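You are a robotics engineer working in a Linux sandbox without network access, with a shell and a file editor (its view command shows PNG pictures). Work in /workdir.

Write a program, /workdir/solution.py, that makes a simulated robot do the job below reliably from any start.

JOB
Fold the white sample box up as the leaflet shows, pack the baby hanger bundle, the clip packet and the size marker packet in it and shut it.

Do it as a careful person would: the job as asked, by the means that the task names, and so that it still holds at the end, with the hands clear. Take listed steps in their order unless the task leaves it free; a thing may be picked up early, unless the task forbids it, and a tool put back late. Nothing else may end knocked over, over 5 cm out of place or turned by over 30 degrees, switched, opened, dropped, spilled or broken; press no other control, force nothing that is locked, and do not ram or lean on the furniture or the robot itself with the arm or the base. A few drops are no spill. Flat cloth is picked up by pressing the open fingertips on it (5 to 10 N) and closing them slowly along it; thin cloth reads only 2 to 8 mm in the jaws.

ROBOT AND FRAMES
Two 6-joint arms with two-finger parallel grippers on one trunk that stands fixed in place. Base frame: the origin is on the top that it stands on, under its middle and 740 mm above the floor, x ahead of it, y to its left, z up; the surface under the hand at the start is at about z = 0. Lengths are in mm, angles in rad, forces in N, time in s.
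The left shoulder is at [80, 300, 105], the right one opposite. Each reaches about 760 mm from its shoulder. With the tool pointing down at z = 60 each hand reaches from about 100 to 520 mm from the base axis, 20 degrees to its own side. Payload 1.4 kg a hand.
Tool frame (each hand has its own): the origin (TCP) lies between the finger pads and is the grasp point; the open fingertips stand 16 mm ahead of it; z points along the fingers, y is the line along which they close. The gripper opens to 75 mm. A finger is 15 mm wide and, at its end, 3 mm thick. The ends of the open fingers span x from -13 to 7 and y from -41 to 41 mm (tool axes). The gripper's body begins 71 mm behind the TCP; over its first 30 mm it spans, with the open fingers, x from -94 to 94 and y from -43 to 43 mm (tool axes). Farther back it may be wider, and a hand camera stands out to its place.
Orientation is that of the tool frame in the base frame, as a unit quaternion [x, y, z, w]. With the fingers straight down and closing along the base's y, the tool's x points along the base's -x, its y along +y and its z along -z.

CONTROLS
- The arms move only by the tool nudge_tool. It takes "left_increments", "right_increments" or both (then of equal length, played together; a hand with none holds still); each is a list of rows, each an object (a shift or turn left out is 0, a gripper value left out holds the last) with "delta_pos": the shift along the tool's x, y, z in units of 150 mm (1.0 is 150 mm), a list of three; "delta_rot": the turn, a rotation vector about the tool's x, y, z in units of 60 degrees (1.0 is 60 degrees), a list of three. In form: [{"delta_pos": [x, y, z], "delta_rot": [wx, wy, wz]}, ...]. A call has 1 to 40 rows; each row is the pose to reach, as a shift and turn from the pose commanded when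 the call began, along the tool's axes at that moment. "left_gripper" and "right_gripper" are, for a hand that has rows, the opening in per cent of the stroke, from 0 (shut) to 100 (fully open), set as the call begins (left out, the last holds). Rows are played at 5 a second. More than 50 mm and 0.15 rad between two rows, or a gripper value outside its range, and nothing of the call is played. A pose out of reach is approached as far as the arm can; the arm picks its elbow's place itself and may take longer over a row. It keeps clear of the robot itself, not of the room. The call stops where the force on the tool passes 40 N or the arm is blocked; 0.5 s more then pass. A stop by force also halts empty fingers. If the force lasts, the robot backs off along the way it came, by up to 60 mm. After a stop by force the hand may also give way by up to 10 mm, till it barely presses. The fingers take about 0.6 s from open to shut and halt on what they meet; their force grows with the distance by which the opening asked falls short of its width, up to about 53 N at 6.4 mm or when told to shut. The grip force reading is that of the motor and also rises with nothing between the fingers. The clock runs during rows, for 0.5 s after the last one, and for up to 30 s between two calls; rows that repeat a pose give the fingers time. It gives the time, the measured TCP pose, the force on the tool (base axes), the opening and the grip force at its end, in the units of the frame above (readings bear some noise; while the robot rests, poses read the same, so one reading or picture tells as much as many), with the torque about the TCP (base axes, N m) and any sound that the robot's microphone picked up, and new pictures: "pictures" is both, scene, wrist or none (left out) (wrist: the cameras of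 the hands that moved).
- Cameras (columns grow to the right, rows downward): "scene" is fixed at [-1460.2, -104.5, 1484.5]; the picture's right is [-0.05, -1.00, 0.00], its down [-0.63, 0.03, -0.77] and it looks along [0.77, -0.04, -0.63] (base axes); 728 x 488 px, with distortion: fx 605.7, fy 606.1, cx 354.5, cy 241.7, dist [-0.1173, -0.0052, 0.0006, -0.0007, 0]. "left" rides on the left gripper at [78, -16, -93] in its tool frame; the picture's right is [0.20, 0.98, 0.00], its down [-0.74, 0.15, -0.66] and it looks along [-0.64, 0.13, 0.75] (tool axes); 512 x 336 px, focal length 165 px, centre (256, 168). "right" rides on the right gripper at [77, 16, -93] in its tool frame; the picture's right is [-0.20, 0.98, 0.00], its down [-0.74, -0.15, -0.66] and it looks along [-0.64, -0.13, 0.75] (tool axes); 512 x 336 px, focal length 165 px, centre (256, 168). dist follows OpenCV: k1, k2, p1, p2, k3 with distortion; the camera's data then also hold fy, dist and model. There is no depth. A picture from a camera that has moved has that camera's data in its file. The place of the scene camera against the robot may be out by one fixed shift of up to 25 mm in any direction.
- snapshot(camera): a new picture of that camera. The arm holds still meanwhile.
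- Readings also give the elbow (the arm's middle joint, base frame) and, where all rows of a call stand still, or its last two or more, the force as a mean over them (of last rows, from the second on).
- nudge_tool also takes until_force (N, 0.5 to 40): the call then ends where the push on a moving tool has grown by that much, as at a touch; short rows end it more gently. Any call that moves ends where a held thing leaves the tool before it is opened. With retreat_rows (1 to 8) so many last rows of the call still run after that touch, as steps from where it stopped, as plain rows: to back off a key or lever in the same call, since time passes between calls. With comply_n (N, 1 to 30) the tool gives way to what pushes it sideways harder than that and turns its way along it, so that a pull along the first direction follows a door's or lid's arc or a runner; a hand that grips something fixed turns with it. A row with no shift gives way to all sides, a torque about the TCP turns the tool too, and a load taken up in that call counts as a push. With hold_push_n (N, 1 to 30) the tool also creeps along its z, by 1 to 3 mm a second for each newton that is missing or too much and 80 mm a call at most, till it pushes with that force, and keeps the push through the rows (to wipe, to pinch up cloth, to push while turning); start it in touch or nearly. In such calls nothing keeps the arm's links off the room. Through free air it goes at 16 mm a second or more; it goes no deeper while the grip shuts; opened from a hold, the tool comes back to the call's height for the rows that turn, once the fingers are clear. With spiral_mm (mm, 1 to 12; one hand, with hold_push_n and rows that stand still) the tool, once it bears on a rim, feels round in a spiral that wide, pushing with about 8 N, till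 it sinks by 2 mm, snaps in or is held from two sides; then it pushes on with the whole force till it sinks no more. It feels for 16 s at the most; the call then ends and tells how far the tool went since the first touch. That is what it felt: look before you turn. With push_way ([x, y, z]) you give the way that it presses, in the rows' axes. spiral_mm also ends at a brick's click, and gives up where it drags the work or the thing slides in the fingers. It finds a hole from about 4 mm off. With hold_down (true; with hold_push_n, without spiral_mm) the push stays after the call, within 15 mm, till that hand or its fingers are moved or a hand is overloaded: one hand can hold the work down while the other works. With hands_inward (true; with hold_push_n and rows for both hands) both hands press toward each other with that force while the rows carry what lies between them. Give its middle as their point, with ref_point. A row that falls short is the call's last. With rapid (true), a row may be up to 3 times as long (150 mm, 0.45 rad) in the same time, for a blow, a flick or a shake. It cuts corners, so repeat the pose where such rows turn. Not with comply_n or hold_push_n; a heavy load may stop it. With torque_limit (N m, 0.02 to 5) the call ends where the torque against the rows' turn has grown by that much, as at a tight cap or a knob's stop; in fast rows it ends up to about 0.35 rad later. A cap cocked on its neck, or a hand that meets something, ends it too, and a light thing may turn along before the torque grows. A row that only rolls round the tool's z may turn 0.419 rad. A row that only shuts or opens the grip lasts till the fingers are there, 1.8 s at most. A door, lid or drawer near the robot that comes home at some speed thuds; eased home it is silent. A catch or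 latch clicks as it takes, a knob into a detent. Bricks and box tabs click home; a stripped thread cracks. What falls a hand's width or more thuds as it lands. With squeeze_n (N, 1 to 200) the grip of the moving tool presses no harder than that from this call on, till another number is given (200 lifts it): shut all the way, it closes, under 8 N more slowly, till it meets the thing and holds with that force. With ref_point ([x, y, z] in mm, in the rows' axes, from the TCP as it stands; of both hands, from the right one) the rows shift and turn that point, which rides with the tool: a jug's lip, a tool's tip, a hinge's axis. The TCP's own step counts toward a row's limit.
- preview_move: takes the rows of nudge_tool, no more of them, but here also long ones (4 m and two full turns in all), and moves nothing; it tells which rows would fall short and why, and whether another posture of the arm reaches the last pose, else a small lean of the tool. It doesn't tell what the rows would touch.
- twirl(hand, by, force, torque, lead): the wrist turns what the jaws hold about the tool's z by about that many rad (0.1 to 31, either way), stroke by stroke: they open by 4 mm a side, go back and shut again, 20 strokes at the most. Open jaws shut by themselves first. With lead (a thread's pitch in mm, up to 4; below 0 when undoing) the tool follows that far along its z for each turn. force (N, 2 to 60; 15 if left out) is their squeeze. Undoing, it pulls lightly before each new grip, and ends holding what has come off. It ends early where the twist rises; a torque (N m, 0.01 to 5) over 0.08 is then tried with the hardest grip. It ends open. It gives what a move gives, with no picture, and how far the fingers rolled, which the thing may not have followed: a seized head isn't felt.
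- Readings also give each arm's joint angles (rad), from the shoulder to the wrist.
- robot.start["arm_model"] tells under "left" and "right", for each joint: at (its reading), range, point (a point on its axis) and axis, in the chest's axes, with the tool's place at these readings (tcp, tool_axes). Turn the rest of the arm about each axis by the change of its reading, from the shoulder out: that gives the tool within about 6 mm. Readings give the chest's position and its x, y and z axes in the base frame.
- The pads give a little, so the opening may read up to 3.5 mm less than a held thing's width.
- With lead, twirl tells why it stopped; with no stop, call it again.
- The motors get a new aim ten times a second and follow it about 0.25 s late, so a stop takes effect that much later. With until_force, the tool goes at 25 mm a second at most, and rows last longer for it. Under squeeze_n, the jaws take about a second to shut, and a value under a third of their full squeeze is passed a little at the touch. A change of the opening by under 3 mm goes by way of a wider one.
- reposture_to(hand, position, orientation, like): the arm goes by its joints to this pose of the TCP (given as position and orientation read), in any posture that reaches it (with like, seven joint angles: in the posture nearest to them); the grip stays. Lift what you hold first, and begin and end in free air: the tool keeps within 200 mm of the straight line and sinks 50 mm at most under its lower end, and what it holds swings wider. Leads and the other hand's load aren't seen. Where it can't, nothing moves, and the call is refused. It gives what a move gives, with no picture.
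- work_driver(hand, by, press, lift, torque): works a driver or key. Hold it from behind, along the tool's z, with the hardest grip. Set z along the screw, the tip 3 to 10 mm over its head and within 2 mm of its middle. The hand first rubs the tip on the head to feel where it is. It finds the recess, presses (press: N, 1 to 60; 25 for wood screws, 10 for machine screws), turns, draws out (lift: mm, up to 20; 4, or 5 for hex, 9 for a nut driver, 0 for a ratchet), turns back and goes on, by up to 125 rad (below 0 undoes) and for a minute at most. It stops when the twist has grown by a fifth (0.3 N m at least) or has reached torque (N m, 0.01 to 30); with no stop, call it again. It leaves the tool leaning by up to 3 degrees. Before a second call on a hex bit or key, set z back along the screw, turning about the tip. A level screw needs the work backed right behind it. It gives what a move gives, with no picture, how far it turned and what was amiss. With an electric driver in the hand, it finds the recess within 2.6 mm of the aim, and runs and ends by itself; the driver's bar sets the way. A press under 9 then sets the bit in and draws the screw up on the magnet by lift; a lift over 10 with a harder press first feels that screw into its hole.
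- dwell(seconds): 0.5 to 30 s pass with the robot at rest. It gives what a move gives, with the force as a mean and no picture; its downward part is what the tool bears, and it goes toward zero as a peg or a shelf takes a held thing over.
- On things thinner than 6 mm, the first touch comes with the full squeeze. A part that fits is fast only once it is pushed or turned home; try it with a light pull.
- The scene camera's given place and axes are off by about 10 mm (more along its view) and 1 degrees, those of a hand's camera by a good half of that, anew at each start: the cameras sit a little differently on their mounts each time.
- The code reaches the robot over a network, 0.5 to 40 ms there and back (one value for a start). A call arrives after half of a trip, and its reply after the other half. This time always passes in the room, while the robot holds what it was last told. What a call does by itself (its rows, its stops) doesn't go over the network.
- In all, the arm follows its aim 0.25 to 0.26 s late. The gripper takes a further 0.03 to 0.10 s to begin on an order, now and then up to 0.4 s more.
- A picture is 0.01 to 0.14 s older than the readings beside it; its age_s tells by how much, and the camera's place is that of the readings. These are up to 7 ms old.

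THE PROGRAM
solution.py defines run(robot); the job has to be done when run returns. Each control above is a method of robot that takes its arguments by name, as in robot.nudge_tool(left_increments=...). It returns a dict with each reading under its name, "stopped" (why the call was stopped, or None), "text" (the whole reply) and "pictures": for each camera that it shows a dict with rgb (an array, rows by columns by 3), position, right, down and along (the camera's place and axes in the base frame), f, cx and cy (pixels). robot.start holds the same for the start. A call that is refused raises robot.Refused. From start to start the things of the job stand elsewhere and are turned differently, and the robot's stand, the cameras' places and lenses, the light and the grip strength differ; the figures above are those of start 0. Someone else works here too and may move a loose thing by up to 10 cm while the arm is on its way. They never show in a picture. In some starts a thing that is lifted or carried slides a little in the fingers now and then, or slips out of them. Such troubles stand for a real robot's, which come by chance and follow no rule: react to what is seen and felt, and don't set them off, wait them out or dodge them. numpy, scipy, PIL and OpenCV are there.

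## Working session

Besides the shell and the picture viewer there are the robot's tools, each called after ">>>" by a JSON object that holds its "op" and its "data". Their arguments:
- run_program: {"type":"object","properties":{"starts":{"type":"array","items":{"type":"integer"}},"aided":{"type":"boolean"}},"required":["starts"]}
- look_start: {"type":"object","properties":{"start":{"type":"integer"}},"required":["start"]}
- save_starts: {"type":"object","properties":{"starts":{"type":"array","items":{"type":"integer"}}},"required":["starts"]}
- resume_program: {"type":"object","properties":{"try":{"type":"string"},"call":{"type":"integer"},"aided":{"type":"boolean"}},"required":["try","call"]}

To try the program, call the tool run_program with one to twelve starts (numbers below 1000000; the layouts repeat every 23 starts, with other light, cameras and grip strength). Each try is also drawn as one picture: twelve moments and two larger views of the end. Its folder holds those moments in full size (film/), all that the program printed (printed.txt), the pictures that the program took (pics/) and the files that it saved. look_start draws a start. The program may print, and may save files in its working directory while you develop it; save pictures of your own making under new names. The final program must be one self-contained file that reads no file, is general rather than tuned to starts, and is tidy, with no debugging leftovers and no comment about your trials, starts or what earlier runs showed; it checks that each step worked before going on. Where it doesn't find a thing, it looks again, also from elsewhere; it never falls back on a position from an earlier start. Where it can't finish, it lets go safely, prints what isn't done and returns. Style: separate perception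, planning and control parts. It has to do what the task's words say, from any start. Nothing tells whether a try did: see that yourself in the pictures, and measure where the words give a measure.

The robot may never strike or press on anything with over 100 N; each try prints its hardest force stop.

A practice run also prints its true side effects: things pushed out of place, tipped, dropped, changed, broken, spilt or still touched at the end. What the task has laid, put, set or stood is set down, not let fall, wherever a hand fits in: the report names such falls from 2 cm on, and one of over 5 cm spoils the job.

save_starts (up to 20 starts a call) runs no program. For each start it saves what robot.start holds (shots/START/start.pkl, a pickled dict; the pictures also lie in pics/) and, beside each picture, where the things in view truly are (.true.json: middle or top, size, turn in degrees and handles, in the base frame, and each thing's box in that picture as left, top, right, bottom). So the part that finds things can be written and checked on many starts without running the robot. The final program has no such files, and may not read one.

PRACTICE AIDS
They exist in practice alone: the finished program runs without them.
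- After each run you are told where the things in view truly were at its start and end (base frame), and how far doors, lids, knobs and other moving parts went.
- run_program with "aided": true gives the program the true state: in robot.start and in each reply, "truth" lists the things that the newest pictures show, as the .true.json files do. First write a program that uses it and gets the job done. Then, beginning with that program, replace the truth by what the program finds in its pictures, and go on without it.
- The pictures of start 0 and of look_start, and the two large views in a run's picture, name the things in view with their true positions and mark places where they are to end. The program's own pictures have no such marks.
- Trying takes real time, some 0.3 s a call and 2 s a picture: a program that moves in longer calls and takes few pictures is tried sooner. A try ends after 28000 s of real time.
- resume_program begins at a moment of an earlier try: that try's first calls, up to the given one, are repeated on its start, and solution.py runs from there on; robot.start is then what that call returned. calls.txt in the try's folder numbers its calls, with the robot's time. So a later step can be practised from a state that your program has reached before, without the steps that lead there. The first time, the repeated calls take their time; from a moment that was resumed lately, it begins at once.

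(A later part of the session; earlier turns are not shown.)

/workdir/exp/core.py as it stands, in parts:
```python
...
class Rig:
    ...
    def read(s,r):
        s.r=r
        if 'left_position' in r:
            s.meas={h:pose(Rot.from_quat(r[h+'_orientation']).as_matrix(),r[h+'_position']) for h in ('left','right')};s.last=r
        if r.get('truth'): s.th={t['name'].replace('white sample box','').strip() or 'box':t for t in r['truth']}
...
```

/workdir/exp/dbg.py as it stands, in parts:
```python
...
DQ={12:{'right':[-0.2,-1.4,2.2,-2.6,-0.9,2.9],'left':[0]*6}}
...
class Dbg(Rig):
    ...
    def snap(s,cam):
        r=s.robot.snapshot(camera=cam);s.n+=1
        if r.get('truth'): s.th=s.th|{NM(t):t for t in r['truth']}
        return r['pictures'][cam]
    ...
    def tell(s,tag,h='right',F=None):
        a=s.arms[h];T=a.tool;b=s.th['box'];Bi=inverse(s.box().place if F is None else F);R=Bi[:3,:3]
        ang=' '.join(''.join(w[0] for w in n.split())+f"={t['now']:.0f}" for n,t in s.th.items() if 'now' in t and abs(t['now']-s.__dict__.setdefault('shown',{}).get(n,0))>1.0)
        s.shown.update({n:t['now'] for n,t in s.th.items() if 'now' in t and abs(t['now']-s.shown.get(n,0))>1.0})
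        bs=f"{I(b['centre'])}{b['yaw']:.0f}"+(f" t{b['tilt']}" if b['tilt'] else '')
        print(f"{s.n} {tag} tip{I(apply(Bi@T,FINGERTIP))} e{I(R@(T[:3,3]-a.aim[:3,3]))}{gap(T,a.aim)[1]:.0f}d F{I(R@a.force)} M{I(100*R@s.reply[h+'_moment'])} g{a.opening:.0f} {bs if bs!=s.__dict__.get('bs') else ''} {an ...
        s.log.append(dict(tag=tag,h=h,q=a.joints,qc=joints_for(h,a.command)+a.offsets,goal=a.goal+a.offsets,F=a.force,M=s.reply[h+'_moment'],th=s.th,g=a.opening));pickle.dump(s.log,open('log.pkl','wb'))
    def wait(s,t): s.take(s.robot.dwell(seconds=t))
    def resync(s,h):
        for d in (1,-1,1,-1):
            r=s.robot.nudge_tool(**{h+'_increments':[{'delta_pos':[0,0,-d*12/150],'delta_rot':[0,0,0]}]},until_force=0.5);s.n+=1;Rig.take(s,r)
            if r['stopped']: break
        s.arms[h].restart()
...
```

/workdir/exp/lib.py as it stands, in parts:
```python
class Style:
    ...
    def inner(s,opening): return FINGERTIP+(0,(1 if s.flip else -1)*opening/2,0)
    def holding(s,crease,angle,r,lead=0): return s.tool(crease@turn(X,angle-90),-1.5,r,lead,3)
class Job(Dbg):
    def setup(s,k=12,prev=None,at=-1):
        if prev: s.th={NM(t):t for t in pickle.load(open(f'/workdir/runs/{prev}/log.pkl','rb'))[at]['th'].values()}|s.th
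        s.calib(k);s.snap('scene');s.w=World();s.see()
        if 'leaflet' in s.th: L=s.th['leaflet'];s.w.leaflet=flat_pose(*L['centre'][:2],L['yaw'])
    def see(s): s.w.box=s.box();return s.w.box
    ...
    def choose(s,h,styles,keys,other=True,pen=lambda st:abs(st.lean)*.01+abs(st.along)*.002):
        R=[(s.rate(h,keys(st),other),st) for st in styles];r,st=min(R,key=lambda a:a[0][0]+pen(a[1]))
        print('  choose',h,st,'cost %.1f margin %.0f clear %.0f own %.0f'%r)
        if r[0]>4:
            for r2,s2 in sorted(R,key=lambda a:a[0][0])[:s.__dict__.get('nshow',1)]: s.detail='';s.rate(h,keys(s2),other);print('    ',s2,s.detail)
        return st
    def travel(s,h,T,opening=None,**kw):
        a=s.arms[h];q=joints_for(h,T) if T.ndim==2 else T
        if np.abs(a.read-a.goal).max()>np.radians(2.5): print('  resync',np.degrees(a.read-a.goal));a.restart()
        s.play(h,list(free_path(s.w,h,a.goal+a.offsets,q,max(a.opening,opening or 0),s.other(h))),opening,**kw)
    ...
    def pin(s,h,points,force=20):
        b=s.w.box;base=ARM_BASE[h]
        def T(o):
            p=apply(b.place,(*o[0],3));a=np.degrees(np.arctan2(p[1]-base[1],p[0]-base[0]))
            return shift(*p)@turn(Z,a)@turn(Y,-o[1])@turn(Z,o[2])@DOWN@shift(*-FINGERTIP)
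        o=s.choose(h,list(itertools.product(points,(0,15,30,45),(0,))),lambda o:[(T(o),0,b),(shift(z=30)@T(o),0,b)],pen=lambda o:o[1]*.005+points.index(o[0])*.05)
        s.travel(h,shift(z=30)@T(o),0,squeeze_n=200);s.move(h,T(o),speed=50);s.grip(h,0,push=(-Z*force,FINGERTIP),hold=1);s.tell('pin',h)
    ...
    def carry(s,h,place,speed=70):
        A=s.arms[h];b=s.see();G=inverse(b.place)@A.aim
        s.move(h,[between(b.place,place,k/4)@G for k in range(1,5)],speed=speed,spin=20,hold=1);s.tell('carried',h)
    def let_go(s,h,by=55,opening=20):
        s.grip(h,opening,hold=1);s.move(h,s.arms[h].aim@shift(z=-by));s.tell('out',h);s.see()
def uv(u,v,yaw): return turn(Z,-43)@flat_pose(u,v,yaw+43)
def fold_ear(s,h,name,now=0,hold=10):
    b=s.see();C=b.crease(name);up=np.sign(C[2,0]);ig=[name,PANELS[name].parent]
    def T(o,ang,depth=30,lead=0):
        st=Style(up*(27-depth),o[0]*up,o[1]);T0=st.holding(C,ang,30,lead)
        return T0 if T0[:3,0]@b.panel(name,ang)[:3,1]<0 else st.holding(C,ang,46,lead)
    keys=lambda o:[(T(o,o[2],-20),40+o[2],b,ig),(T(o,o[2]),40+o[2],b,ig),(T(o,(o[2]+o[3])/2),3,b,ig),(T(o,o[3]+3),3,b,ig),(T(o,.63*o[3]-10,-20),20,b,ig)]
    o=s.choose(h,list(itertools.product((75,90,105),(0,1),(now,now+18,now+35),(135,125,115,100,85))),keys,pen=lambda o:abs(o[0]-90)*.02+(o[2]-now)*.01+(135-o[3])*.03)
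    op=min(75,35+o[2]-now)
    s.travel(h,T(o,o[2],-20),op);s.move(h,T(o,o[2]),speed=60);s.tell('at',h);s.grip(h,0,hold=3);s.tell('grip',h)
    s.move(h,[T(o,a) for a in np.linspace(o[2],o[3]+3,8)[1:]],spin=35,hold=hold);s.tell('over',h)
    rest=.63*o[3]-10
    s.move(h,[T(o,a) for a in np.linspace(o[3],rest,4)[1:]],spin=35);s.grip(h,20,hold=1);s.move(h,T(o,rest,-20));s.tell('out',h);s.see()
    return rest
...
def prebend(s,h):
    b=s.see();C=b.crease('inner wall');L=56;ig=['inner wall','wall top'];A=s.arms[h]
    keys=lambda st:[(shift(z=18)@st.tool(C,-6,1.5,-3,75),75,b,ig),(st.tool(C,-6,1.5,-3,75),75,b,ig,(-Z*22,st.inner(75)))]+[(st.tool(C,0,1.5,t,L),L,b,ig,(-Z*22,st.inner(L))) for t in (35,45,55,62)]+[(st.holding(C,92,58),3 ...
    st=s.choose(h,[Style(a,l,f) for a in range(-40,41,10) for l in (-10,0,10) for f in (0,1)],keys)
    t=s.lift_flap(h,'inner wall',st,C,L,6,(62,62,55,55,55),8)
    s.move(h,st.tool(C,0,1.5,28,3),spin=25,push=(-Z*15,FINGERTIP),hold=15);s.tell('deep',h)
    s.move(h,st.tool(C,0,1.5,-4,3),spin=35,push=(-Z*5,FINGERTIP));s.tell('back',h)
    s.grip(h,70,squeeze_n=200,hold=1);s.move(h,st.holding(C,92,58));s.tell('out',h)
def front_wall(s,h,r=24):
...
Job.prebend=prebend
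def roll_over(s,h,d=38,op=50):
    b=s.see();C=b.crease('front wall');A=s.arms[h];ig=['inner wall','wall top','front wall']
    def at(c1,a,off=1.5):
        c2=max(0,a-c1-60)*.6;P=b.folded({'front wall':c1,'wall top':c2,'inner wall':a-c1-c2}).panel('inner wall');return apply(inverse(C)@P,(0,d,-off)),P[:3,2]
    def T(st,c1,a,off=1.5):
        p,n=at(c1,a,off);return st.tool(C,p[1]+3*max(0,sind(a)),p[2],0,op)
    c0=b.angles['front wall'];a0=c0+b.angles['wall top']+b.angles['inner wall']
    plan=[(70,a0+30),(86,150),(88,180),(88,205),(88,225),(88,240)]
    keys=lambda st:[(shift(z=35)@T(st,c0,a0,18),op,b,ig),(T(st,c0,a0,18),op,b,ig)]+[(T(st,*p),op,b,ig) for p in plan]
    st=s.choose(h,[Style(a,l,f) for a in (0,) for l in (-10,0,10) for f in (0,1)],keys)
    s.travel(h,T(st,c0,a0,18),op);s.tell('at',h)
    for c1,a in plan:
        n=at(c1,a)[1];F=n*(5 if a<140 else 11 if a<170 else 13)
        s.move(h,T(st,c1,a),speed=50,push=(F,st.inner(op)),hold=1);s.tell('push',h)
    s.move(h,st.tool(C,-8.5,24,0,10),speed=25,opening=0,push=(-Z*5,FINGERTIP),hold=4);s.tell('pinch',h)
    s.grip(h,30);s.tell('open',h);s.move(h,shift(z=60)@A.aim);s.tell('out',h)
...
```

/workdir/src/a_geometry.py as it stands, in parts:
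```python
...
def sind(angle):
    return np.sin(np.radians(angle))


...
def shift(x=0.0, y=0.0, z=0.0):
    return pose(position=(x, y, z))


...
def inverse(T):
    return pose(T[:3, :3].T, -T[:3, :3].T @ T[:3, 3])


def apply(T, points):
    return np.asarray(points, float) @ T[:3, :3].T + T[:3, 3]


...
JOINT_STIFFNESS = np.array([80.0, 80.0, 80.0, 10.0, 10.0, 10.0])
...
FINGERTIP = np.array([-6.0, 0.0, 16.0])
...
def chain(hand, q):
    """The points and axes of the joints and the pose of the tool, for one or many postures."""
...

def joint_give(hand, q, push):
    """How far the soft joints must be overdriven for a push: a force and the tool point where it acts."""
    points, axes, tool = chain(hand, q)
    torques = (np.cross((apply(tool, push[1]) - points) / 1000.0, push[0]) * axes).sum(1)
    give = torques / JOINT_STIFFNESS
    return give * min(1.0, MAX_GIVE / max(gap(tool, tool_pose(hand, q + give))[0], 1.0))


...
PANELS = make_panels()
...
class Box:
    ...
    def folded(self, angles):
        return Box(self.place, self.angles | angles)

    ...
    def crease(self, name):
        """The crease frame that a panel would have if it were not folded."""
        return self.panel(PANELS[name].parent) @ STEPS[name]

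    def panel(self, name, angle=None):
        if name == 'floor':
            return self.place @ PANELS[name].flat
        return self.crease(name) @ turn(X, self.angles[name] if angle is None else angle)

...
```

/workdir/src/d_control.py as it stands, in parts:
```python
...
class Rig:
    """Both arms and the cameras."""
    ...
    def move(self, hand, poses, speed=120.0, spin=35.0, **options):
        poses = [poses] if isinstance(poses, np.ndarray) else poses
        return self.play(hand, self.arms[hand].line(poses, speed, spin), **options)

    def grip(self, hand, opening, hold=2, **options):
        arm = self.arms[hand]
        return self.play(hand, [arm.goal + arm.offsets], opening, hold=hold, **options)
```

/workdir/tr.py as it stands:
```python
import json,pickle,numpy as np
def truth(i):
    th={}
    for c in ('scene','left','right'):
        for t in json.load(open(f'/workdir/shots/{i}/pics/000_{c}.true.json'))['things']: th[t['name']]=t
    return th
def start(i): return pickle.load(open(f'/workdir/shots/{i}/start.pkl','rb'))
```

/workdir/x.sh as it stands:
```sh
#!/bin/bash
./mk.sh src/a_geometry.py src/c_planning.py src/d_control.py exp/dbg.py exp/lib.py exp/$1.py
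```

```bash
cd /workdir; python3 -c "
import tr,json
t=tr.truth(12)
for k,v in t.items(): print(k,v)
"; ls v | head -80
```

```text
white sample box {'name': 'white sample box', 'centre': [320.0, -315.0, 2.0], 'size': [223.0, 183.0, 3.0], 'yaw': 53.0, 'tilt': 0, 'foot_top_z': [0.0, 3.0], 'box': [77, 0, 352, 141]}
baby hanger bundle {'name': 'baby hanger bundle', 'centre': [210.0, 102.0, 8.0], 'size': [180.0, 89.0, 17.0], 'yaw': 49.0, 'tilt': 0, 'foot_top_z': [0.0, 17.0]}
white sample box inside {'name': 'white sample box inside', 'top': [319.0, -314.0, 3.0], 'size': [196.0, 146.0], 'yaw': 53.0}
clip packet {'name': 'clip packet', 'centre': [310.0, 314.0, 9.0], 'size': [85.0, 45.0, 17.0], 'yaw': -21.0, 'tilt': 0, 'foot_top_z': [0.0, 17.0]}
size marker packet {'name': 'size marker packet', 'centre': [537.0, -549.0, 9.0], 'size': [70.0, 40.0, 17.0], 'yaw': -139.0, 'tilt': 0, 'foot_top_z': [0.0, 17.0], 'box': [124, 187, 163, 212]}
white sample box right side {'name': 'white sample box right side', 'centre': [405.0, -203.0, 2.0], 'moves': 'turns', 'axis': [0.8, -0.6, 0.0], 'pivot': [388.0, -226.0, 2.0], 'now': 0.0, 'shut_open': [90.0, 0.0], 'box': [273, 0, 421, 150]}
white sample box front wall {'name': 'white sample box front wall', 'centre': [417.0, -388.0, 2.0], 'moves': 'turns', 'axis': [-0.6, -0.8, 0.0], 'pivot': [394.0, -371.0, 2.0], 'now': -0.0, 'shut_open': [90.0, 0.0], 'box': [92, 75, 272, 169]}
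white sample box right front ear {'name': 'white sample box right front ear', 'centre': [499.0, -274.0, 2.0], 'handles': [[514.0, -291.0, 2.0]], 'moves': 'turns', 'axis': [-0.6, -0.8, 0.0], 'pivot': [476.0, -256.0, 2.0], 'now': -0.0, 'shut_open': [90.0, 0.0], 'box': [258, 140, 303, 175]}
white sample box wall top {'name': 'white sample box wall top', 'centre': [443.0, -408.0, 2.0], 'moves': 'turns', 'axis': [-0.6, -0.8, 0.0], 'pivot': [440.0, -406.0, 2.0], 'now': -0.0, 'shut_open': [90.0, 0.0], 'box': [105, 121, 254, 170]}
white sample box inner wall {'name': 'white sample box inner wall', 'centre': [468.0, -427.0, 2.0], 'handles': [[485.0, -439.0, 2.0]], 'moves': 'turns', 'axis': [-0.6, -0.8, 0.0], 'pivot': [445.0, -410.0, 2.0], 'now': -0.0, 'shut_open': [90.0, 0.0], 'box': [106, 125, 253, 190]}
white sample box back wall {'name': 'white sample box back wall', 'centre': [224.0, -242.0, 2.0], 'moves': 'turns', 'axis': [0.6, 0.8, 0.0], 'pivot': [247.0, -260.0, 2.0], 'now': -0.0, 'shut_open': [90.0, 0.0]}
white sample box right back ear {'name': 'white sample box right back ear', 'centre': [311.0, -132.0, 2.0], 'handles': [[291.0, -122.0, 2.0]], 'moves': 'turns', 'axis': [0.6, 0.8, 0.0], 'pivot': [335.0, -149.0, 2.0], 'now': 0.0, 'shut_open': [90.0, 0.0]}
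leaflet {'name': 'leaflet', 'centre': [572.0, -137.0, 133.0], 'size': [420.0, 193.0, 265.0], 'yaw': -34.0, 'tilt': 0, 'foot_top_z': [0.0, 265.0], 'box': [268, 0, 512, 336]}
white sample box left side {'name': 'white sample box left side', 'centre': [236.0, -427.0, 2.0], 'moves': 'turns', 'axis': [-0.8, 0.6, 0.0], 'pivot': [253.0, -404.0, 2.0], 'now': 0.0, 'shut_open': [90.0, 0.0], 'box': [5, 0, 92, 72]}
white sample box left front ear {'name': 'white sample box left front ear', 'centre': [330.0, -498.0, 2.0], 'handles': [[354.0, -503.0, 2.0]], 'moves': 'turns', 'axis': [-0.6, -0.8, 0.0], 'pivot': [306.0, -481.0, 2.0], 'now': -0.0, 'shut_open': [90.0, 0.0], 'box': [27, 47, 100, 118]}
white sample box left back ear {'name': 'white sample box left back ear', 'centre': [142.0, -356.0, 2.0], 'handles': [[131.0, -334.0, 2.0]], 'moves': 'turns', 'axis': [0.6, 0.8, 0.0], 'pivot': [165.0, -375.0, 2.0], 'now': 0.0, 'shut_open': [90.0, 0.0]}
012_start12.pkl
012_start13.pkl
012_start35.pkl
a.png
b.png
lay.png
```

```bash
cd /workdir; ./x.sh x9; cat > a8.py <<'E'
import pickle,glob,numpy as np,solution as S
np.set_printoptions(suppress=True,precision=2,linewidth=200)
R=[]
for f in sorted(glob.glob('runs/02[1-8]_start12/log.pkl')):
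    for l in pickle.load(open(f,'rb')):
        if 'qc' not in l or l['h']!='right':continue
        q=l['q']-np.radians(S.DQ[12]['right']);p,a,T=S.chain('right',q)
        tau=-((np.cross((T[:3,3]-p)/1000,l['F'])+l['M'])*a).sum(1)
        R.append(np.r_[l['qc']-l['q'],tau])
        if '028' in f: print(l['tag'],np.degrees(l['qc']-l['q']),tau,np.degrees(l['qc']-l['goal']))
R=np.array(R);R=R[~np.isnan(R).any(1)];print(len(R))
for k in range(6):
    x,y=R[:,k],R[:,6+k];m=np.abs(x)<.5;c=np.polyfit(x[m],y[m],1);print(k,c,np.std(y[m]-np.polyval(c,x[m])),np.std(y))
E
python3 a8.py
```

```text
at [ 0.57  0.45  0.39  1.4   1.02 -0.51] [ 0.57  0.54  0.45  0.16  0.11 -0.07] [ 0.35  0.9   0.95  0.85  0.75 -0.75]
push [ 0.62 -1.36  0.38  1.48 -0.06  0.64] [ 1.    0.94  2.26  1.44  0.01 -0.22] [ 0.68 -0.12  2.2   4.35 -0.1  -0.2 ]
push [ 0.53 -0.64  0.91  3.03 -1.77  0.27] [ 1.11  1.5   3.03  1.53 -0.17 -0.28] [ 0.81  1.27  3.63  6.11 -2.53 -0.72]
push [ 0.34  1.78  2.15 -4.01 -3.71  1.18] [ 0.94  4.11  3.71 -0.01 -0.66 -0.08] [ 0.35  1.85  3.13 -1.82 -4.79  0.43]
push [  0.04   4.33   2.46 -13.95  -4.16   2.4 ] [ 0.05  6.1   2.91 -2.4  -1.17  0.37] [-0.2   3.2   1.69 -9.41 -5.1   1.59]
push [-0.26  4.61  1.27 -7.47 -7.09  1.11] [-0.55  5.82  2.5  -1.47 -1.41  0.19] [ -0.94   2.46   0.37 -14.4   -4.53   2.04]
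push [-0.74  3.16 -0.22 -1.95 -5.51  0.43] [-0.87  2.31  0.14 -1.1  -0.84  0.21] [ -1.29   1.75  -2.48 -17.1   -3.66   2.09]
pinch [ 0.29  2.14  3.06 11.28 -3.09 -1.39] [ 0.81  4.28  5.23  2.33 -0.49 -0.37] [-0.02  0.41  1.84 -0.52 -1.34  0.07]
open [ 0.27  1.23  1.66  7.66 -2.   -1.1 ] [ 0.46  2.64  2.81  1.07 -0.33 -0.16] [-0.02 -0.77  0.95 -0.85  0.64  0.07]
out [ 0.21 -1.26 -1.71  1.45 -0.63 -0.86] [ 0.29 -0.71 -0.47  0.12  0.22 -0.03] [-0.02 -0.9  -0.95  0.85  0.64  0.07]
end [ 0.21 -1.26 -1.71  1.45 -0.63 -0.86] [ 0.29 -0.71 -0.47  0.12  0.22 -0.03] [-0.02 -0.9  -0.95  0.85  0.64  0.07]
155
0 [36.85  0.12] 0.35782583108974547 0.47944183529268697
1 [65.27  0.5 ] 1.5855620952442924 2.9470755152903783
2 [67.42  0.47] 1.0033110301299868 2.651746315997649
3 [11.14 -0.07] 0.8254250927639161 1.1862844998846465
4 [10.31  0.02] 0.2570505941261013 0.6160386390804314
5 [ 7.85 -0.01] 0.15369067728314892 0.2381646582868704
```

```bash
cd /workdir
python3 - <<'E'
s=open('src/a_geometry.py').read()
s=s.replace('''def joint_give(hand, q, push):''','''def compliance(hand, q, point):
    """How far a point of the tool gives way to a force, in mm a newton."""
    points, axes, tool = chain(hand, q)
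    levers = np.cross(axes, apply(tool, point) - points)
    return levers.T @ (levers / JOINT_STIFFNESS[:, None]) / 1000.0


def joint_give(hand, q, push):''')
open('src/a_geometry.py','w').write(s)
s=open('src/d_control.py').read()
s+='''
    def follow(self, hand, target, force, point=FINGERTIP, ways=(X, Y, Z), limit=30.0, **options):
        """Move to a pose against a load. Gives the force that would have made the tool point arrive."""
        arm, ways = self.arms[hand], np.array(ways)
        self.move(hand, target, push=(force, point), **options)
        miss = apply(arm.aim, point) - apply(arm.tool, point)
        force = force + ways.T @ np.linalg.solve(ways @ compliance(hand, arm.joints, point) @ ways.T, ways @ miss)
        return force * min(1.0, limit / max(np.linalg.norm(force), 1e-6))
'''
open('src/d_control.py','w').write(s)
s=open('exp/lib.py').read()
s=s[:s.index('def roll_over')]+'''def roll_over(s,h,d=40,op=64):
    b=s.see();C=b.crease('front wall');A=s.arms[h];ig=['inner wall','wall top','front wall']
    def T(st,c1,c2,c3,off=1.5,op=op):
        P=b.folded({'front wall':c1,'wall top':c2,'inner wall':c3}).panel('inner wall');p=apply(inverse(C)@P,(0,d,-off))
        return st.tool(C,p[1]+3*max(0,sind(c1+c2+c3)),p[2],0,op)
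    a0=(b.angles['front wall'],b.angles['wall top'],b.angles['inner wall'])
    plan=[(50,2,64),(63,2,70),(77,3,75),(90,4,80),(91,6,93),(91,8,102)]
    keys=lambda st:[(T(st,*a0,18),op,b,ig)]+[(T(st,*p),op,b,ig) for p in plan]+[(st.tool(C,-8.5,22,0,10),10,b,ig)]
    st=s.choose(h,[Style(a,l,f) for a in (0,) for l in (-10,0,10) for f in (0,1)],keys)
    s.travel(h,T(st,*a0,18),op);s.tell('at',h);F=np.zeros(3)
    for p in plan:
        F=s.follow(h,T(st,*p),F,st.inner(op),speed=50,hold=1);s.tell('push',h);print('   F',b.place[:3,:3].T@F)
    F=Z*F[2]
    for w,z in ((44,46),(37,38),(29,30),(20,24),(10,22)):
        F=s.follow(h,st.tool(C,1.5-w,z,0,w),F,st.inner(w),[Z],speed=25,opening=w if w>10 else 0,hold=2);s.tell('pinch',h);print('   F',F)
    s.grip(h,30);s.tell('open',h);s.move(h,shift(z=60)@A.aim);s.tell('out',h)
Job.front_wall=front_wall;Job.roll_over=roll_over
'''
open('exp/lib.py','w').write(s)
E
./x.sh x9; python3 exp/fake.py 027_start12 -1
```

```text
  choose right (s0 l10 f1) cost 6.5 margin 0 clear 25 own 157
     (s0 l10 f1) m[0 7 10 14 18 21 22 28] c[44 39 39 39 40 40 40 25] own[157 173 180 185 185 188 189 177]
   F [-0.1 -0.1 -0.7]
   F [-0.  -0.1 -0.6]
   F [-0.  -0.1 -0.5]
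   F [ 0.  -0.1 -0.4]
   F [ 0.  -0.1 -0.4]
   F [ 0.3 -0.1  4.6]
   F [ 0.   0.  -0.3]
   F [0.  0.  4.8]
   F [0.  0.  4.6]
   F [0. 0. 3.]
   F [0.  0.  0.7]
sim 25.40000000000001 cpu 0.5917572975158691
```

>>> {"op": "resume_program", "data": {"try": "027_start12", "call": 124, "aided": true}}

```text
start 12: the program ran to its end; ended at 284 s after 12 calls; force stops 1, the hardest at 43 N; side effects: samples roll is still touched; samples inner is still touched; samples lid is still touched; picture: runs/029_start12/film.png
truly, at the start (base frame, mm): white sample box middle [320.0, -315.0, 2.0], turned 53.0 degrees; baby hanger bundle middle [210.0, 102.0, 8.0], turned 49.0 degrees; white sample box inside top [319.0, -314.0, 3.0], turned 53.0 degrees; clip packet middle [310.0, 314.0, 9.0], turned -21.0 degrees; size marker packet middle [537.0, -549.0, 9.0], turned -139.0 degrees; white sample box right side middle [405.0, -203.0, 2.0], turned to 0.0 degrees (shut 90.0, open 0.0); white sample box front wall middle [417.0, -388.0, 2.0], turned to -0.0 degrees (shut 90.0, open 0.0); white sample box right front ear middle [499.0, -274.0, 2.0], turned to -0.0 degrees (shut 90.0, open 0.0); white sample box wall top middle [443.0, -408.0, 2.0], turned to -0.0 degrees (shut 90.0, open 0.0); white sample box inner wall middle [468.0, -427.0, 2.0], turned to -0.0 degrees (shut 90.0, open 0.0); white sample box back wall middle [224.0, -242.0, 2.0], turned to -0.0 degrees (shut 90.0, open 0.0); white sample box right back ear middle [311.0, -132.0, 2.0], turned to 0.0 degrees (shut 90.0, open 0.0); leaflet middle [572.0, -137.0, 133.0], turned -34.0 degrees; white sample box left side middle [236.0, -427.0, 2.0], turned to 0.0 degrees (shut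 90.0, open 0.0); white sample box left front ear middle [330.0, -498.0, 2.0], turned to -0.0 degrees (shut 90.0, open 0.0); white sample box left back ear middle [142.0, -356.0, 2.0], turned to 0.0 degrees (shut 90.0, open 0.0)
truly, at the end (base frame, mm): white sample box middle [322.0, -380.0, 2.0], turned 48.0 degrees; baby hanger bundle middle [210.0, 102.0, 8.0], turned 49.0 degrees; white sample box inside top [321.0, -378.0, 3.0], turned 48.0 degrees; clip packet middle [310.0, 314.0, 9.0], turned -21.0 degrees; size marker packet middle [537.0, -549.0, 9.0], turned -139.0 degrees; white sample box inner wall middle [367.0, -420.0, 64.0], turned to 86.8 degrees (shut 90.0, open 0.0); white sample box wall top middle [389.0, -439.0, 63.0], turned to 6.6 degrees (shut 90.0, open 0.0); white sample box front wall middle [390.0, -440.0, 31.0], turned to 91.7 degrees (shut 90.0, open 0.0); white sample box right lid wing middle [231.0, -122.0, 2.0], turned to 0.2 degrees (shut 90.0, open 0.0); white sample box lid middle [147.0, -221.0, 2.0], turned to -0.0 degrees (shut 90.0, open 0.0); white sample box left front ear middle [322.0, -499.0, 35.0], turned to 106.0 degrees (shut 90.0, open 0.0); white sample box right front ear middle [442.0, -368.0, 35.0], turned to 102.8 degrees (shut 90.0, open 0.0); white sample box lid flap middle [64.0, -147.0, 2.0], turned to 0.1 degrees (shut 90.0, open 0.0); white sample box left side middle [244.0, -466.0, 30.0], turned to 79.3 degrees (shut 90.0, open 0.0); white sample box right back ear middle [313.0, -214.0, 30.0], turned to -0.6 degrees (shut 90.0, open 0.0); white sample box back wall middle [233.0, -299.0, 2.0], turned to 0.0 degrees (shut 90.0, open 0.0)
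truly, parts that move: white sample box right side turns from 90 (shut) to 0 (open) degrees: 0 at the start, 0 to 79.1 on the way, 79.1 at the end; white sample box front wall turns from 90 (shut) to 0 (open) degrees: -0 at the start, -0 to 93.1 on the way, 91.7 at the end; white sample box right front ear turns from 90 (shut) to 0 (open) degrees: -0 at the start, -0 to 104.7 on the way, 102.8 at the end; white sample box wall top turns from 90 (shut) to 0 (open) degrees: -0 at the start, -0 to 6.6 on the way, 6.6 at the end; white sample box inner wall turns from 90 (shut) to 0 (open) degrees: -0 at the start, -0 to 86.8 on the way, 86.8 at the end; white sample box back wall turns from 90 (shut) to 0 (open) degrees: -0 at the start, -0.1 to -0 on the way, 0 at the end; white sample box right back ear turns from 90 (shut) to 0 (open) degrees: 0 at the start, -0.6 to 0 on the way, -0.6 at the end; white sample box left side turns from 90 (shut) to 0 (open) degrees: 0 at the start, 0 to 79.3 on the way, 79.3 at the end
  choose right (s0 l10 f1) cost 6.4 margin 0 clear 25 own 157
     (s0 l10 f1) m[0 7 10 14 18 21 22 29] c[46 41 40 41 42 42 41 25] own[157 173 180 185 185 187 188 177]
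4 at tip[0 -191 88] e[0 -2 2]1d F[-1 -1 1] M[2 -2 -7] g64 [323 -380 2]48 iw=58 fw=40 lfe=75 rfe=75 ls=76 rs=78
5 push tip[-2 -156 81] e[-2 -4 -7]1d F[2 -10 2] M[4 1 2] g64  iw=64 wt=2 fw=51 lfe=76 rfe=77
   F [0.4 0.6 3.2]
6 push tip[0 -130 90] e[0 -2 1]1d F[1 -6 3] M[3 4 7] g64  iw=71 fw=61 lfe=80 rfe=80
   F [0.5 1.  2.8]
7 push tip[0 -104 84] e[0 -1 0]1d F[1 -9 4] M[6 2 3] g64  iw=78 wt=4 fw=74 lfe=85 rfe=85 rs=76
   F [0.5 1.1 2.8]
8 push tip[-1 -85 74] e[-1 -1 2]1d F[0 -7 3] M[4 1 7] g64  iw=85 wt=5 fw=81 lfe=88 rfe=87
   F [0.6 1.2 1.9]
9 push tip[-1 -79 70] e[-1 4 9]1d F[1 -5 8] M[18 5 4] g64  fw=87 lfe=97 rfe=94
   F [ 0.8  0.7 -3. ]
10 push tip[-1 -72 63] e[-1 11 9]1d F[-1 1 12] M[36 5 6] g64  fw=93 lfe=108 rfe=104 ls=78 rs=78
   F [ 0.9 -0.9 -8.6]
11 pinch tip[-2 -66 62] e[-2 5 14]1d F[1 -2 20] M[44 3 6] g45  
   F [  0.    0.  -16.6]
12 pinch tip[-3 -68 56] e[-4 8 16]1d F[0 2 32] M[45 4 2] g40 [322 -380 2]48 iw=86 ls=79 rs=79
   F [  0.    0.  -25.7]
  STOP stopped in row 4 (right hand): the force on the tool passed its limit at 43 N (the reading
13 stop tip[-2 -74 64] e[-3 5 32]2d F[1 0 5] M[10 7 -3] g34  wt=7 fw=92 lfe=106 rfe=103
FAIL stop
```

```bash
cd /workdir; ls runs/029_start12/film runs/029_start12/pics; python3 -c "
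from PIL import Image
import glob
f=sorted(glob.glob('runs/029_start12/film/*'))
print([Image.open(x).size for x in f][:2])
"; ls runs/029_start12
```

```text
runs/029_start12/film:
00_265s.png
01_265s.png
02_265s.png
03_265s.png
04_265s.png
05_265s.png
06_279s.png
07_279s.png
08_279s.png
09_279s.png
10_284s.png
11_284s.png

runs/029_start12/pics:
158_right.json
158_right.png
159_scene.json
159_scene.png
[(640, 400), (640, 400)]
calls.txt
film
film.png
log.pkl
pics
printed.txt
solution.py
```

View /workdir/runs/029_start12/film.png

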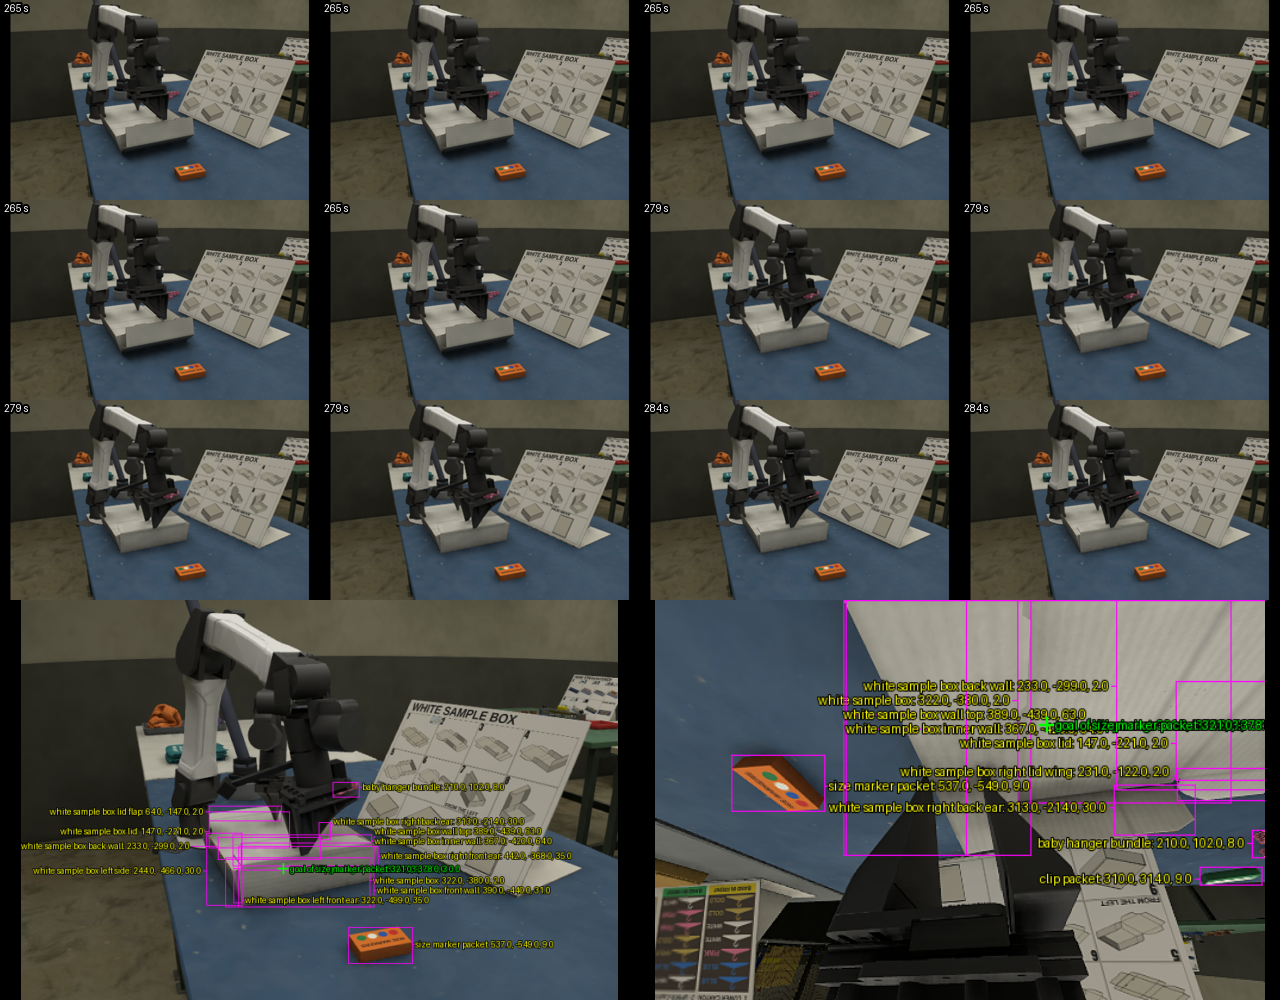

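```bash
cd /workdir
cat > exp/x10.py <<'E'
def main(robot):
    g=Job(robot);g.setup(prev='022_start12');h='right';A=g.arms[h];g.resync(h);b=g.see();g.tell('s')
    name='left side';C=b.crease(name);r=34;over=150;ig=[name];now=b.angles[name]
    keys=lambda st:[(st.holding(C,now,80),30,b,ig),(st.holding(C,now,r),30,b,ig),(st.holding(C,over,r,4),3,b.folded({name:over}),ig)]
    st=g.choose(h,[Style(a,l,f) for a in (-55,-30,0,30,55) for l in (-30,-15,0,15,30) for f in (0,1)],keys)
    g.travel(h,st.holding(C,now,80),30,squeeze_n=200);g.move(h,st.holding(C,now,r),speed=60)
    for hold in (0,0,0,10,30,60):
        g.grip(h,0,hold=3);C=g.see().crease(name)
        g.move(h,[st.holding(C,t,r,4*(t-now)/(over-now)) for t in np.linspace(now,over,6)[1:]],spin=35,hold=1,push=(-Z*3,FINGERTIP));g.tell('over')
        for k in range(hold//10): g.wait(10)
        if hold: g.tell('held')
        g.move(h,[st.holding(C,t,r) for t in np.linspace(over,88,4)[1:]],spin=35);g.grip(h,30,hold=3);g.shown[name]=0;g.tell(f'rest {hold}');now=88
    g.move(h,st.holding(C,now,80));g.wait(10);g.tell('end')
E
./x.sh x10; python3 exp/fake.py 022_start12 -1
```

```text
  choose right (s-55 l30 f1) cost 8.2 margin 22 clear -16 own 70
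     (s-55 l30 f1) m[48 42 22] c[59 15 -16] own[82 70 100]Traceback (most recent call last):
  File "/workdir/exp/fake.py", line 31, in <module>
    import os,time;f=Fake(int(sys.argv[1])) if sys.argv[1].isdigit() else from_log(sys.argv[1],int(sys.argv[2]));os.chdir('/workdir/v');S.Dbg.tell=lambda *a,**k:0;t=time.time();S.run(f);print('sim',f.t,'cpu',time.time()-t)
                                                                                                                                                                                 ~~~~~^^^
  File "/workdir/solution.py", line 590, in run
    try: main(robot)
         ~~~~^^^^^^^
  File "/workdir/solution.py", line 734, in main
    g.move(h,[st.holding(C,t,r) for t in np.linspace(over,88,4)[1:]],spin=35);g.grip(h,30,hold=3);g.shown[name]=0;g.tell(f'rest {hold}');now=88
                                                                                                  ^^^^^^^
AttributeError: 'Job' object has no attribute 'shown'
```

>>> {"op": "resume_program", "data": {"try": "022_start12", "call": 55, "aided": true}}

```text
start 12: the program ran to its end; ended at 283 s after 41 calls; force stops 0; side effects: none; picture: runs/030_start12/film.png
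truly, at the start (base frame, mm): white sample box middle [320.0, -315.0, 2.0], turned 53.0 degrees; baby hanger bundle middle [210.0, 102.0, 8.0], turned 49.0 degrees; white sample box inside top [319.0, -314.0, 3.0], turned 53.0 degrees; clip packet middle [310.0, 314.0, 9.0], turned -21.0 degrees; size marker packet middle [537.0, -549.0, 9.0], turned -139.0 degrees; white sample box right side middle [405.0, -203.0, 2.0], turned to 0.0 degrees (shut 90.0, open 0.0); white sample box front wall middle [417.0, -388.0, 2.0], turned to -0.0 degrees (shut 90.0, open 0.0); white sample box right front ear middle [499.0, -274.0, 2.0], turned to -0.0 degrees (shut 90.0, open 0.0); white sample box wall top middle [443.0, -408.0, 2.0], turned to -0.0 degrees (shut 90.0, open 0.0); white sample box inner wall middle [468.0, -427.0, 2.0], turned to -0.0 degrees (shut 90.0, open 0.0); white sample box back wall middle [224.0, -242.0, 2.0], turned to -0.0 degrees (shut 90.0, open 0.0); white sample box right back ear middle [311.0, -132.0, 2.0], turned to 0.0 degrees (shut 90.0, open 0.0); leaflet middle [572.0, -137.0, 133.0], turned -34.0 degrees; white sample box left side middle [236.0, -427.0, 2.0], turned to 0.0 degrees (shut 90.0, open 0.0); white sample box left front ear middle [330.0, -498.0, 2.0], turned to -0.0 degrees (shut 90.0, open 0.0); white sample box left back ear middle [142.0, -356.0, 2.0], turned to 0.0 degrees (shut 90.0, open 0.0)
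truly, at the end (base frame, mm): white sample box middle [317.0, -398.0, 2.0], turned 48.0 degrees; baby hanger bundle middle [210.0, 102.0, 8.0], turned 49.0 degrees; white sample box inside top [316.0, -396.0, 3.0], turned 48.0 degrees; clip packet middle [310.0, 314.0, 9.0], turned -21.0 degrees; size marker packet middle [537.0, -549.0, 9.0], turned -139.0 degrees; white sample box left side middle [242.0, -481.0, 31.0], turned to 89.1 degrees (shut 90.0, open 0.0); white sample box left front ear middle [320.0, -567.0, 30.0], turned to -23.6 degrees (shut 90.0, open 0.0); white sample box front wall middle [407.0, -479.0, 2.0], turned to 0.1 degrees (shut 90.0, open 0.0); white sample box left back ear middle [149.0, -412.0, 30.0], turned to -24.0 degrees (shut 90.0, open 0.0); white sample box wall top middle [431.0, -500.0, 2.0], turned to -0.0 degrees (shut 90.0, open 0.0); white sample box inner wall middle [455.0, -522.0, 2.0], turned to -0.0 degrees (shut 90.0, open 0.0); white sample box back wall middle [228.0, -317.0, 2.0], turned to 0.0 degrees (shut 90.0, open 0.0); white sample box right side middle [395.0, -312.0, 31.0], turned to 83.5 degrees (shut 90.0, open 0.0); white sample box right front ear middle [482.0, -391.0, 30.0], turned to -0.7 degrees (shut 90.0, open 0.0); white sample box right back ear middle [308.0, -233.0, 30.0], turned to -0.9 degrees (shut 90.0, open 0.0); white sample box left lid wing middle [52.0, -333.0, 2.0], turned to 0.4 degrees (shut 90.0, open 0.0)
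truly, parts that move: white sample box right side turns from 90 (shut) to 0 (open) degrees: 0 at the start, 0 to 84.1 on the way, 83.5 at the end; white sample box front wall turns from 90 (shut) to 0 (open) degrees: -0 at the start, -0 to 0.5 on the way, 0.1 at the end; white sample box right front ear turns from 90 (shut) to 0 (open) degrees: -0 at the start, -0.9 to -0 on the way, -0.7 at the end; white sample box wall top turns from 90 (shut) to 0 (open) degrees: -0 at the start, -0 to -0 on the way, -0 at the end; white sample box inner wall turns from 90 (shut) to 0 (open) degrees: -0 at the start, -0 to -0 on the way, -0 at the end; white sample box back wall turns from 90 (shut) to 0 (open) degrees: -0 at the start, -0.8 to 0.1 on the way, 0 at the end; white sample box right back ear turns from 90 (shut) to 0 (open) degrees: 0 at the start, -1.1 to 0 on the way, -0.9 at the end; white sample box left side turns from 90 (shut) to 0 (open) degrees: 0 at the start, 0 to 152.1 on the way, 89.1 at the end
4 s tip[116 -7 87] e[0 0 0]0d F[1 0 0] M[-3 -1 -1] g20 [319 -381 2]48 rs=84 rbe=-1 ls=80
  choose right (s-55 l30 f1) cost 8.2 margin 22 clear -16 own 71
     (s-55 l30 f1) m[48 43 22] c[59 15 -16] own[83 71 101]
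8 over tip[-85 -53 24] e[4 -6 6]3d F[-5 1 10] M[32 -113 3] g5 [325 -382 2]50 ls=144 lfe=-11 lbe=-11
10 rest 0 tip[-110 -55 36] e[0 -1 1]0d F[1 -5 1] M[7 5 -8] g30 [317 -385 2]48 ls=85 lfe=-3 lbe=-3
12 over tip[-82 -54 25] e[5 -5 7]2d F[-5 1 9] M[30 -103 14] g4 [324 -384 2]49 ls=144 lfe=-12 lbe=-12
14 rest 0 tip[-111 -56 37] e[1 -1 1]1d F[1 -3 1] M[2 3 -10] g30 [318 -385 2]48 ls=85 lfe=-4 lbe=-4
16 over tip[-82 -54 26] e[5 -7 7]2d F[-4 0 8] M[47 -98 -14] g4 [327 -385 2]49 ls=144 lfe=-12 lbe=-12
18 rest 0 tip[-109 -55 38] e[0 -2 2]1d F[1 -3 0] M[-5 2 -7] g30 [320 -389 2]47 ls=85 lfe=-4 lbe=-4
20 over tip[-81 -54 26] e[5 -6 7]2d F[-4 0 9] M[42 -96 -9] g5 [327 -387 2]49 ls=144 lfe=-12 lbe=-13
21 held tip[-78 -54 21] e[7 -4 3]2d F[-3 0 6] M[25 -35 2] g2 [326 -387 2]48 ls=151 lfe=-40 lbe=-40
23 rest 10 tip[-110 -55 38] e[1 -2 3]1d F[1 -3 0] M[-2 -3 -7] g30 [321 -389 2]48 ls=88 lfe=-20 lbe=-20
25 over tip[-79 -54 23] e[5 -4 5]2d F[-4 2 9] M[12 -73 6] g3 [325 -390 2]49 ls=148 lfe=-26 lbe=-26
28 held tip[-77 -55 21] e[5 -3 2]1d F[-1 0 5] M[20 -30 5] g2 [324 -390 2]48 ls=152 lfe=-43 lbe=-44
30 rest 30 tip[-110 -54 39] e[0 -1 3]1d F[1 -2 0] M[4 2 -5] g30 [321 -392 2]48 ls=88 lfe=-23 lbe=-23
32 over tip[-78 -54 23] e[6 -4 5]2d F[-3 2 8] M[14 -68 8] g3 [325 -393 2]49 ls=149 lfe=-28 lbe=-28
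38 held tip[-77 -54 21] e[6 -4 2]1d F[-2 0 5] M[14 -26 5] g2 [324 -393 2]49 ls=152 lfe=-45 lbe=-45
40 rest 60 tip[-105 -55 39] e[0 -1 4]1d F[1 -2 0] M[-3 4 -6] g30 [317 -398 2]48 ls=89 lfe=-24 lbe=-24
42 end tip[-105 -54 85] e[2 -1 3]1d F[1 -1 -3] M[-6 4 -6] g30
```

```bash
cd /workdir
tail -3 runs/030_start12/calls.txt; cat exp/x8.py exp/x7.py exp/x6.py
cat > exp/x11.py <<'E'
def refold(g,h,name,over,r=30):
    b=g.see();C=b.crease(name);ig=[name];now=b.angles[name]
    keys=lambda st:[(st.holding(C,now,80),30,b,ig),(st.holding(C,now,r),30,b,ig),(st.holding(C,over,r,4),3,b.folded({name:over}),list(PANELS))]
    st=g.choose(h,[Style(a,l,f) for a in (-30,0,30) for l in (-30,-15,0,15,30) for f in (0,1)],keys)
    g.travel(h,st.holding(C,now,80),30,squeeze_n=200);g.move(h,st.holding(C,now,r),speed=60)
    g.grip(h,0,hold=3);C=g.see().crease(name)
    g.move(h,[st.holding(C,t,r,4*(t-now)/(over-now)) for t in np.linspace(now,over,6)[1:]],spin=35,hold=1,push=(-Z*3,FINGERTIP));g.tell('over');g.wait(8);g.tell('held')
    g.move(h,[st.holding(C,t,r) for t in np.linspace(over,86,4)[1:]],spin=35)
def main(robot):
    g=Job(robot);g.setup(prev='030_start12');h='right';A=g.arms[h];g.resync(h);b=g.see();g.tell('s')
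    refold(g,h,'right side',147);g.carry(h,uv(495,-85,47));g.let_go(h)
    g.prebend(h);g.see()
    g.pin('left',[(50,240),(80,200),(0,240),(80,280)],25)
    for n in ('right front ear','left front ear'):
        for k in range(3):
            now=g.see().angles[n]
            if now<80: g.fold_ear(h,n,now,hold=20)
    g.tell('ears');g.front_wall(h);g.tell('fw');g.roll_over(h);g.snap('right');g.tell('end')
E
sed -i 's/(135,125,115,100,85)))/(148,140,125,115,100,85)))/; s/(135-o\[3\])\*.03/(148-o[3])*.03/' exp/lib.py
./x.sh x11; python3 exp/fake.py 030_start12 -1
```

```text
94 271.7 s nudge_tool
95 272.6 s nudge_tool
96 283.1 s dwell
def main(robot):
    g=Job(robot);g.setup(prev='022_start12');h='right';A=g.arms[h];g.resync(h);g.snap('right');b=g.see()
    g.prebend(h);g.snap('right');g.see()
    g.pin('left',[(50,240),(70,290),(20,200)],28)
    for n in ('right front ear','left front ear'):
        r=g.fold_ear(h,n)
        if r<60: g.fold_ear(h,n,r)
    g.snap('scene');g.tell('ears')
    g.front_wall(h);g.snap('right');g.tell('end')
def run(robot):
    g=Job(robot);g.setup();h='right';A=g.arms[h];b=g.see()
    g.travel(h,shift(*apply(b.place,(0,-60,130)))@turn(Z,-20)@DOWN);g.snap('right');g.see()
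    g.pin('left',[(50,240),(70,290),(20,200)],25)
    for n in ('right front ear','left front ear'):
        r=g.fold_ear(h,n)
        if r<60: g.fold_ear(h,n,r)
    g.snap('scene');g.tell('end')
def run(robot):
    g=Job(robot);h='right';A=g.arms[h];rnd=np.random.default_rng(1);out=[]
    q0=A.goal.copy();import time
    for it in range(420):
        while True:
            r=rnd.uniform(110,420);a=rnd.uniform(-80,20);z=rnd.uniform(-40,120)
            T=shift(60+r*cosd(a),-300+r*sind(a),z)@turn(Z,a)@turn(Y,rnd.uniform(-70,30))@turn(X,rnd.uniform(-70,70)*rnd.uniform())@turn(Z,rnd.uniform(-180,180))@DOWN
            q=joints_for(h,T)
            if joint_margin(q)>1: break
        qs=np.linspace(q0,q,21)[1:];rows=[]
        for T in tool_pose(h,qs):
            D=inverse(A.command)@T;rows.append({'delta_pos':(D[:3,3]/150).tolist(),'delta_rot':(np.degrees(rotation_vector(D[:3,:3]))/60).tolist()})
        try: r=robot.preview_move(right_increments=rows)
        except robot.Refused as e: print(e);continue
        out.append((qs,r['text']))
        if it<3 or ('body' in r['text'] and sum('body' in o[1] for o in out)<3): print(r['text'][:600],list(r))
    pickle.dump(out,open('prev.pkl','wb'))
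  choose right (s0 l-15 f0) cost 0.0 margin 21 clear 20 own 27
  choose right (s0 l0 f0) cost 0.7 margin 9 clear 8 own 17
  choose left ((50, 240), 15, 0) cost 0.0 margin 17 clear 24 own 144
  choose right (90, 1, 34.3, 148) cost 2.2 margin 2 clear 18 own 117
  choose right (90, 1, 34.3, 148) cost 2.2 margin 2 clear 18 own 117
  choose right (90, 1, 34.3, 148) cost 2.2 margin 2 clear 18 own 117
  choose right (90, 1, -23.6, 115) cost 0.6 margin 5 clear 42 own 114
  choose right (90, 1, -23.6, 115) cost 0.6 margin 5 clear 42 own 114
  choose right (90, 1, -23.6, 115) cost 0.6 margin 5 clear 42 own 114
  choose right (s0 l0 f0) cost 0.0 margin 11 clear 17 own 23
  choose right (s0 l10 f0) cost 0.7 margin 9 clear 5 own 162
   F [-0.7 -1.1 -0.8]
   F [-0.9 -0.1 -0.4]
   F [-0.9 -0.1 -0.2]
   F [-1.  -0.1 -0.1]
   F [-1.2 -0.1  0.5]
   F [-2.3 -0.2  4.7]
   F [ 0.   0.  -0.4]
   F [0.  0.  3.4]
   F [0.  0.  3.3]
   F [0.  0.  1.6]
   F [0.  0.  0.2]
sim 199.10000000000016 cpu 10.89864182472229
```

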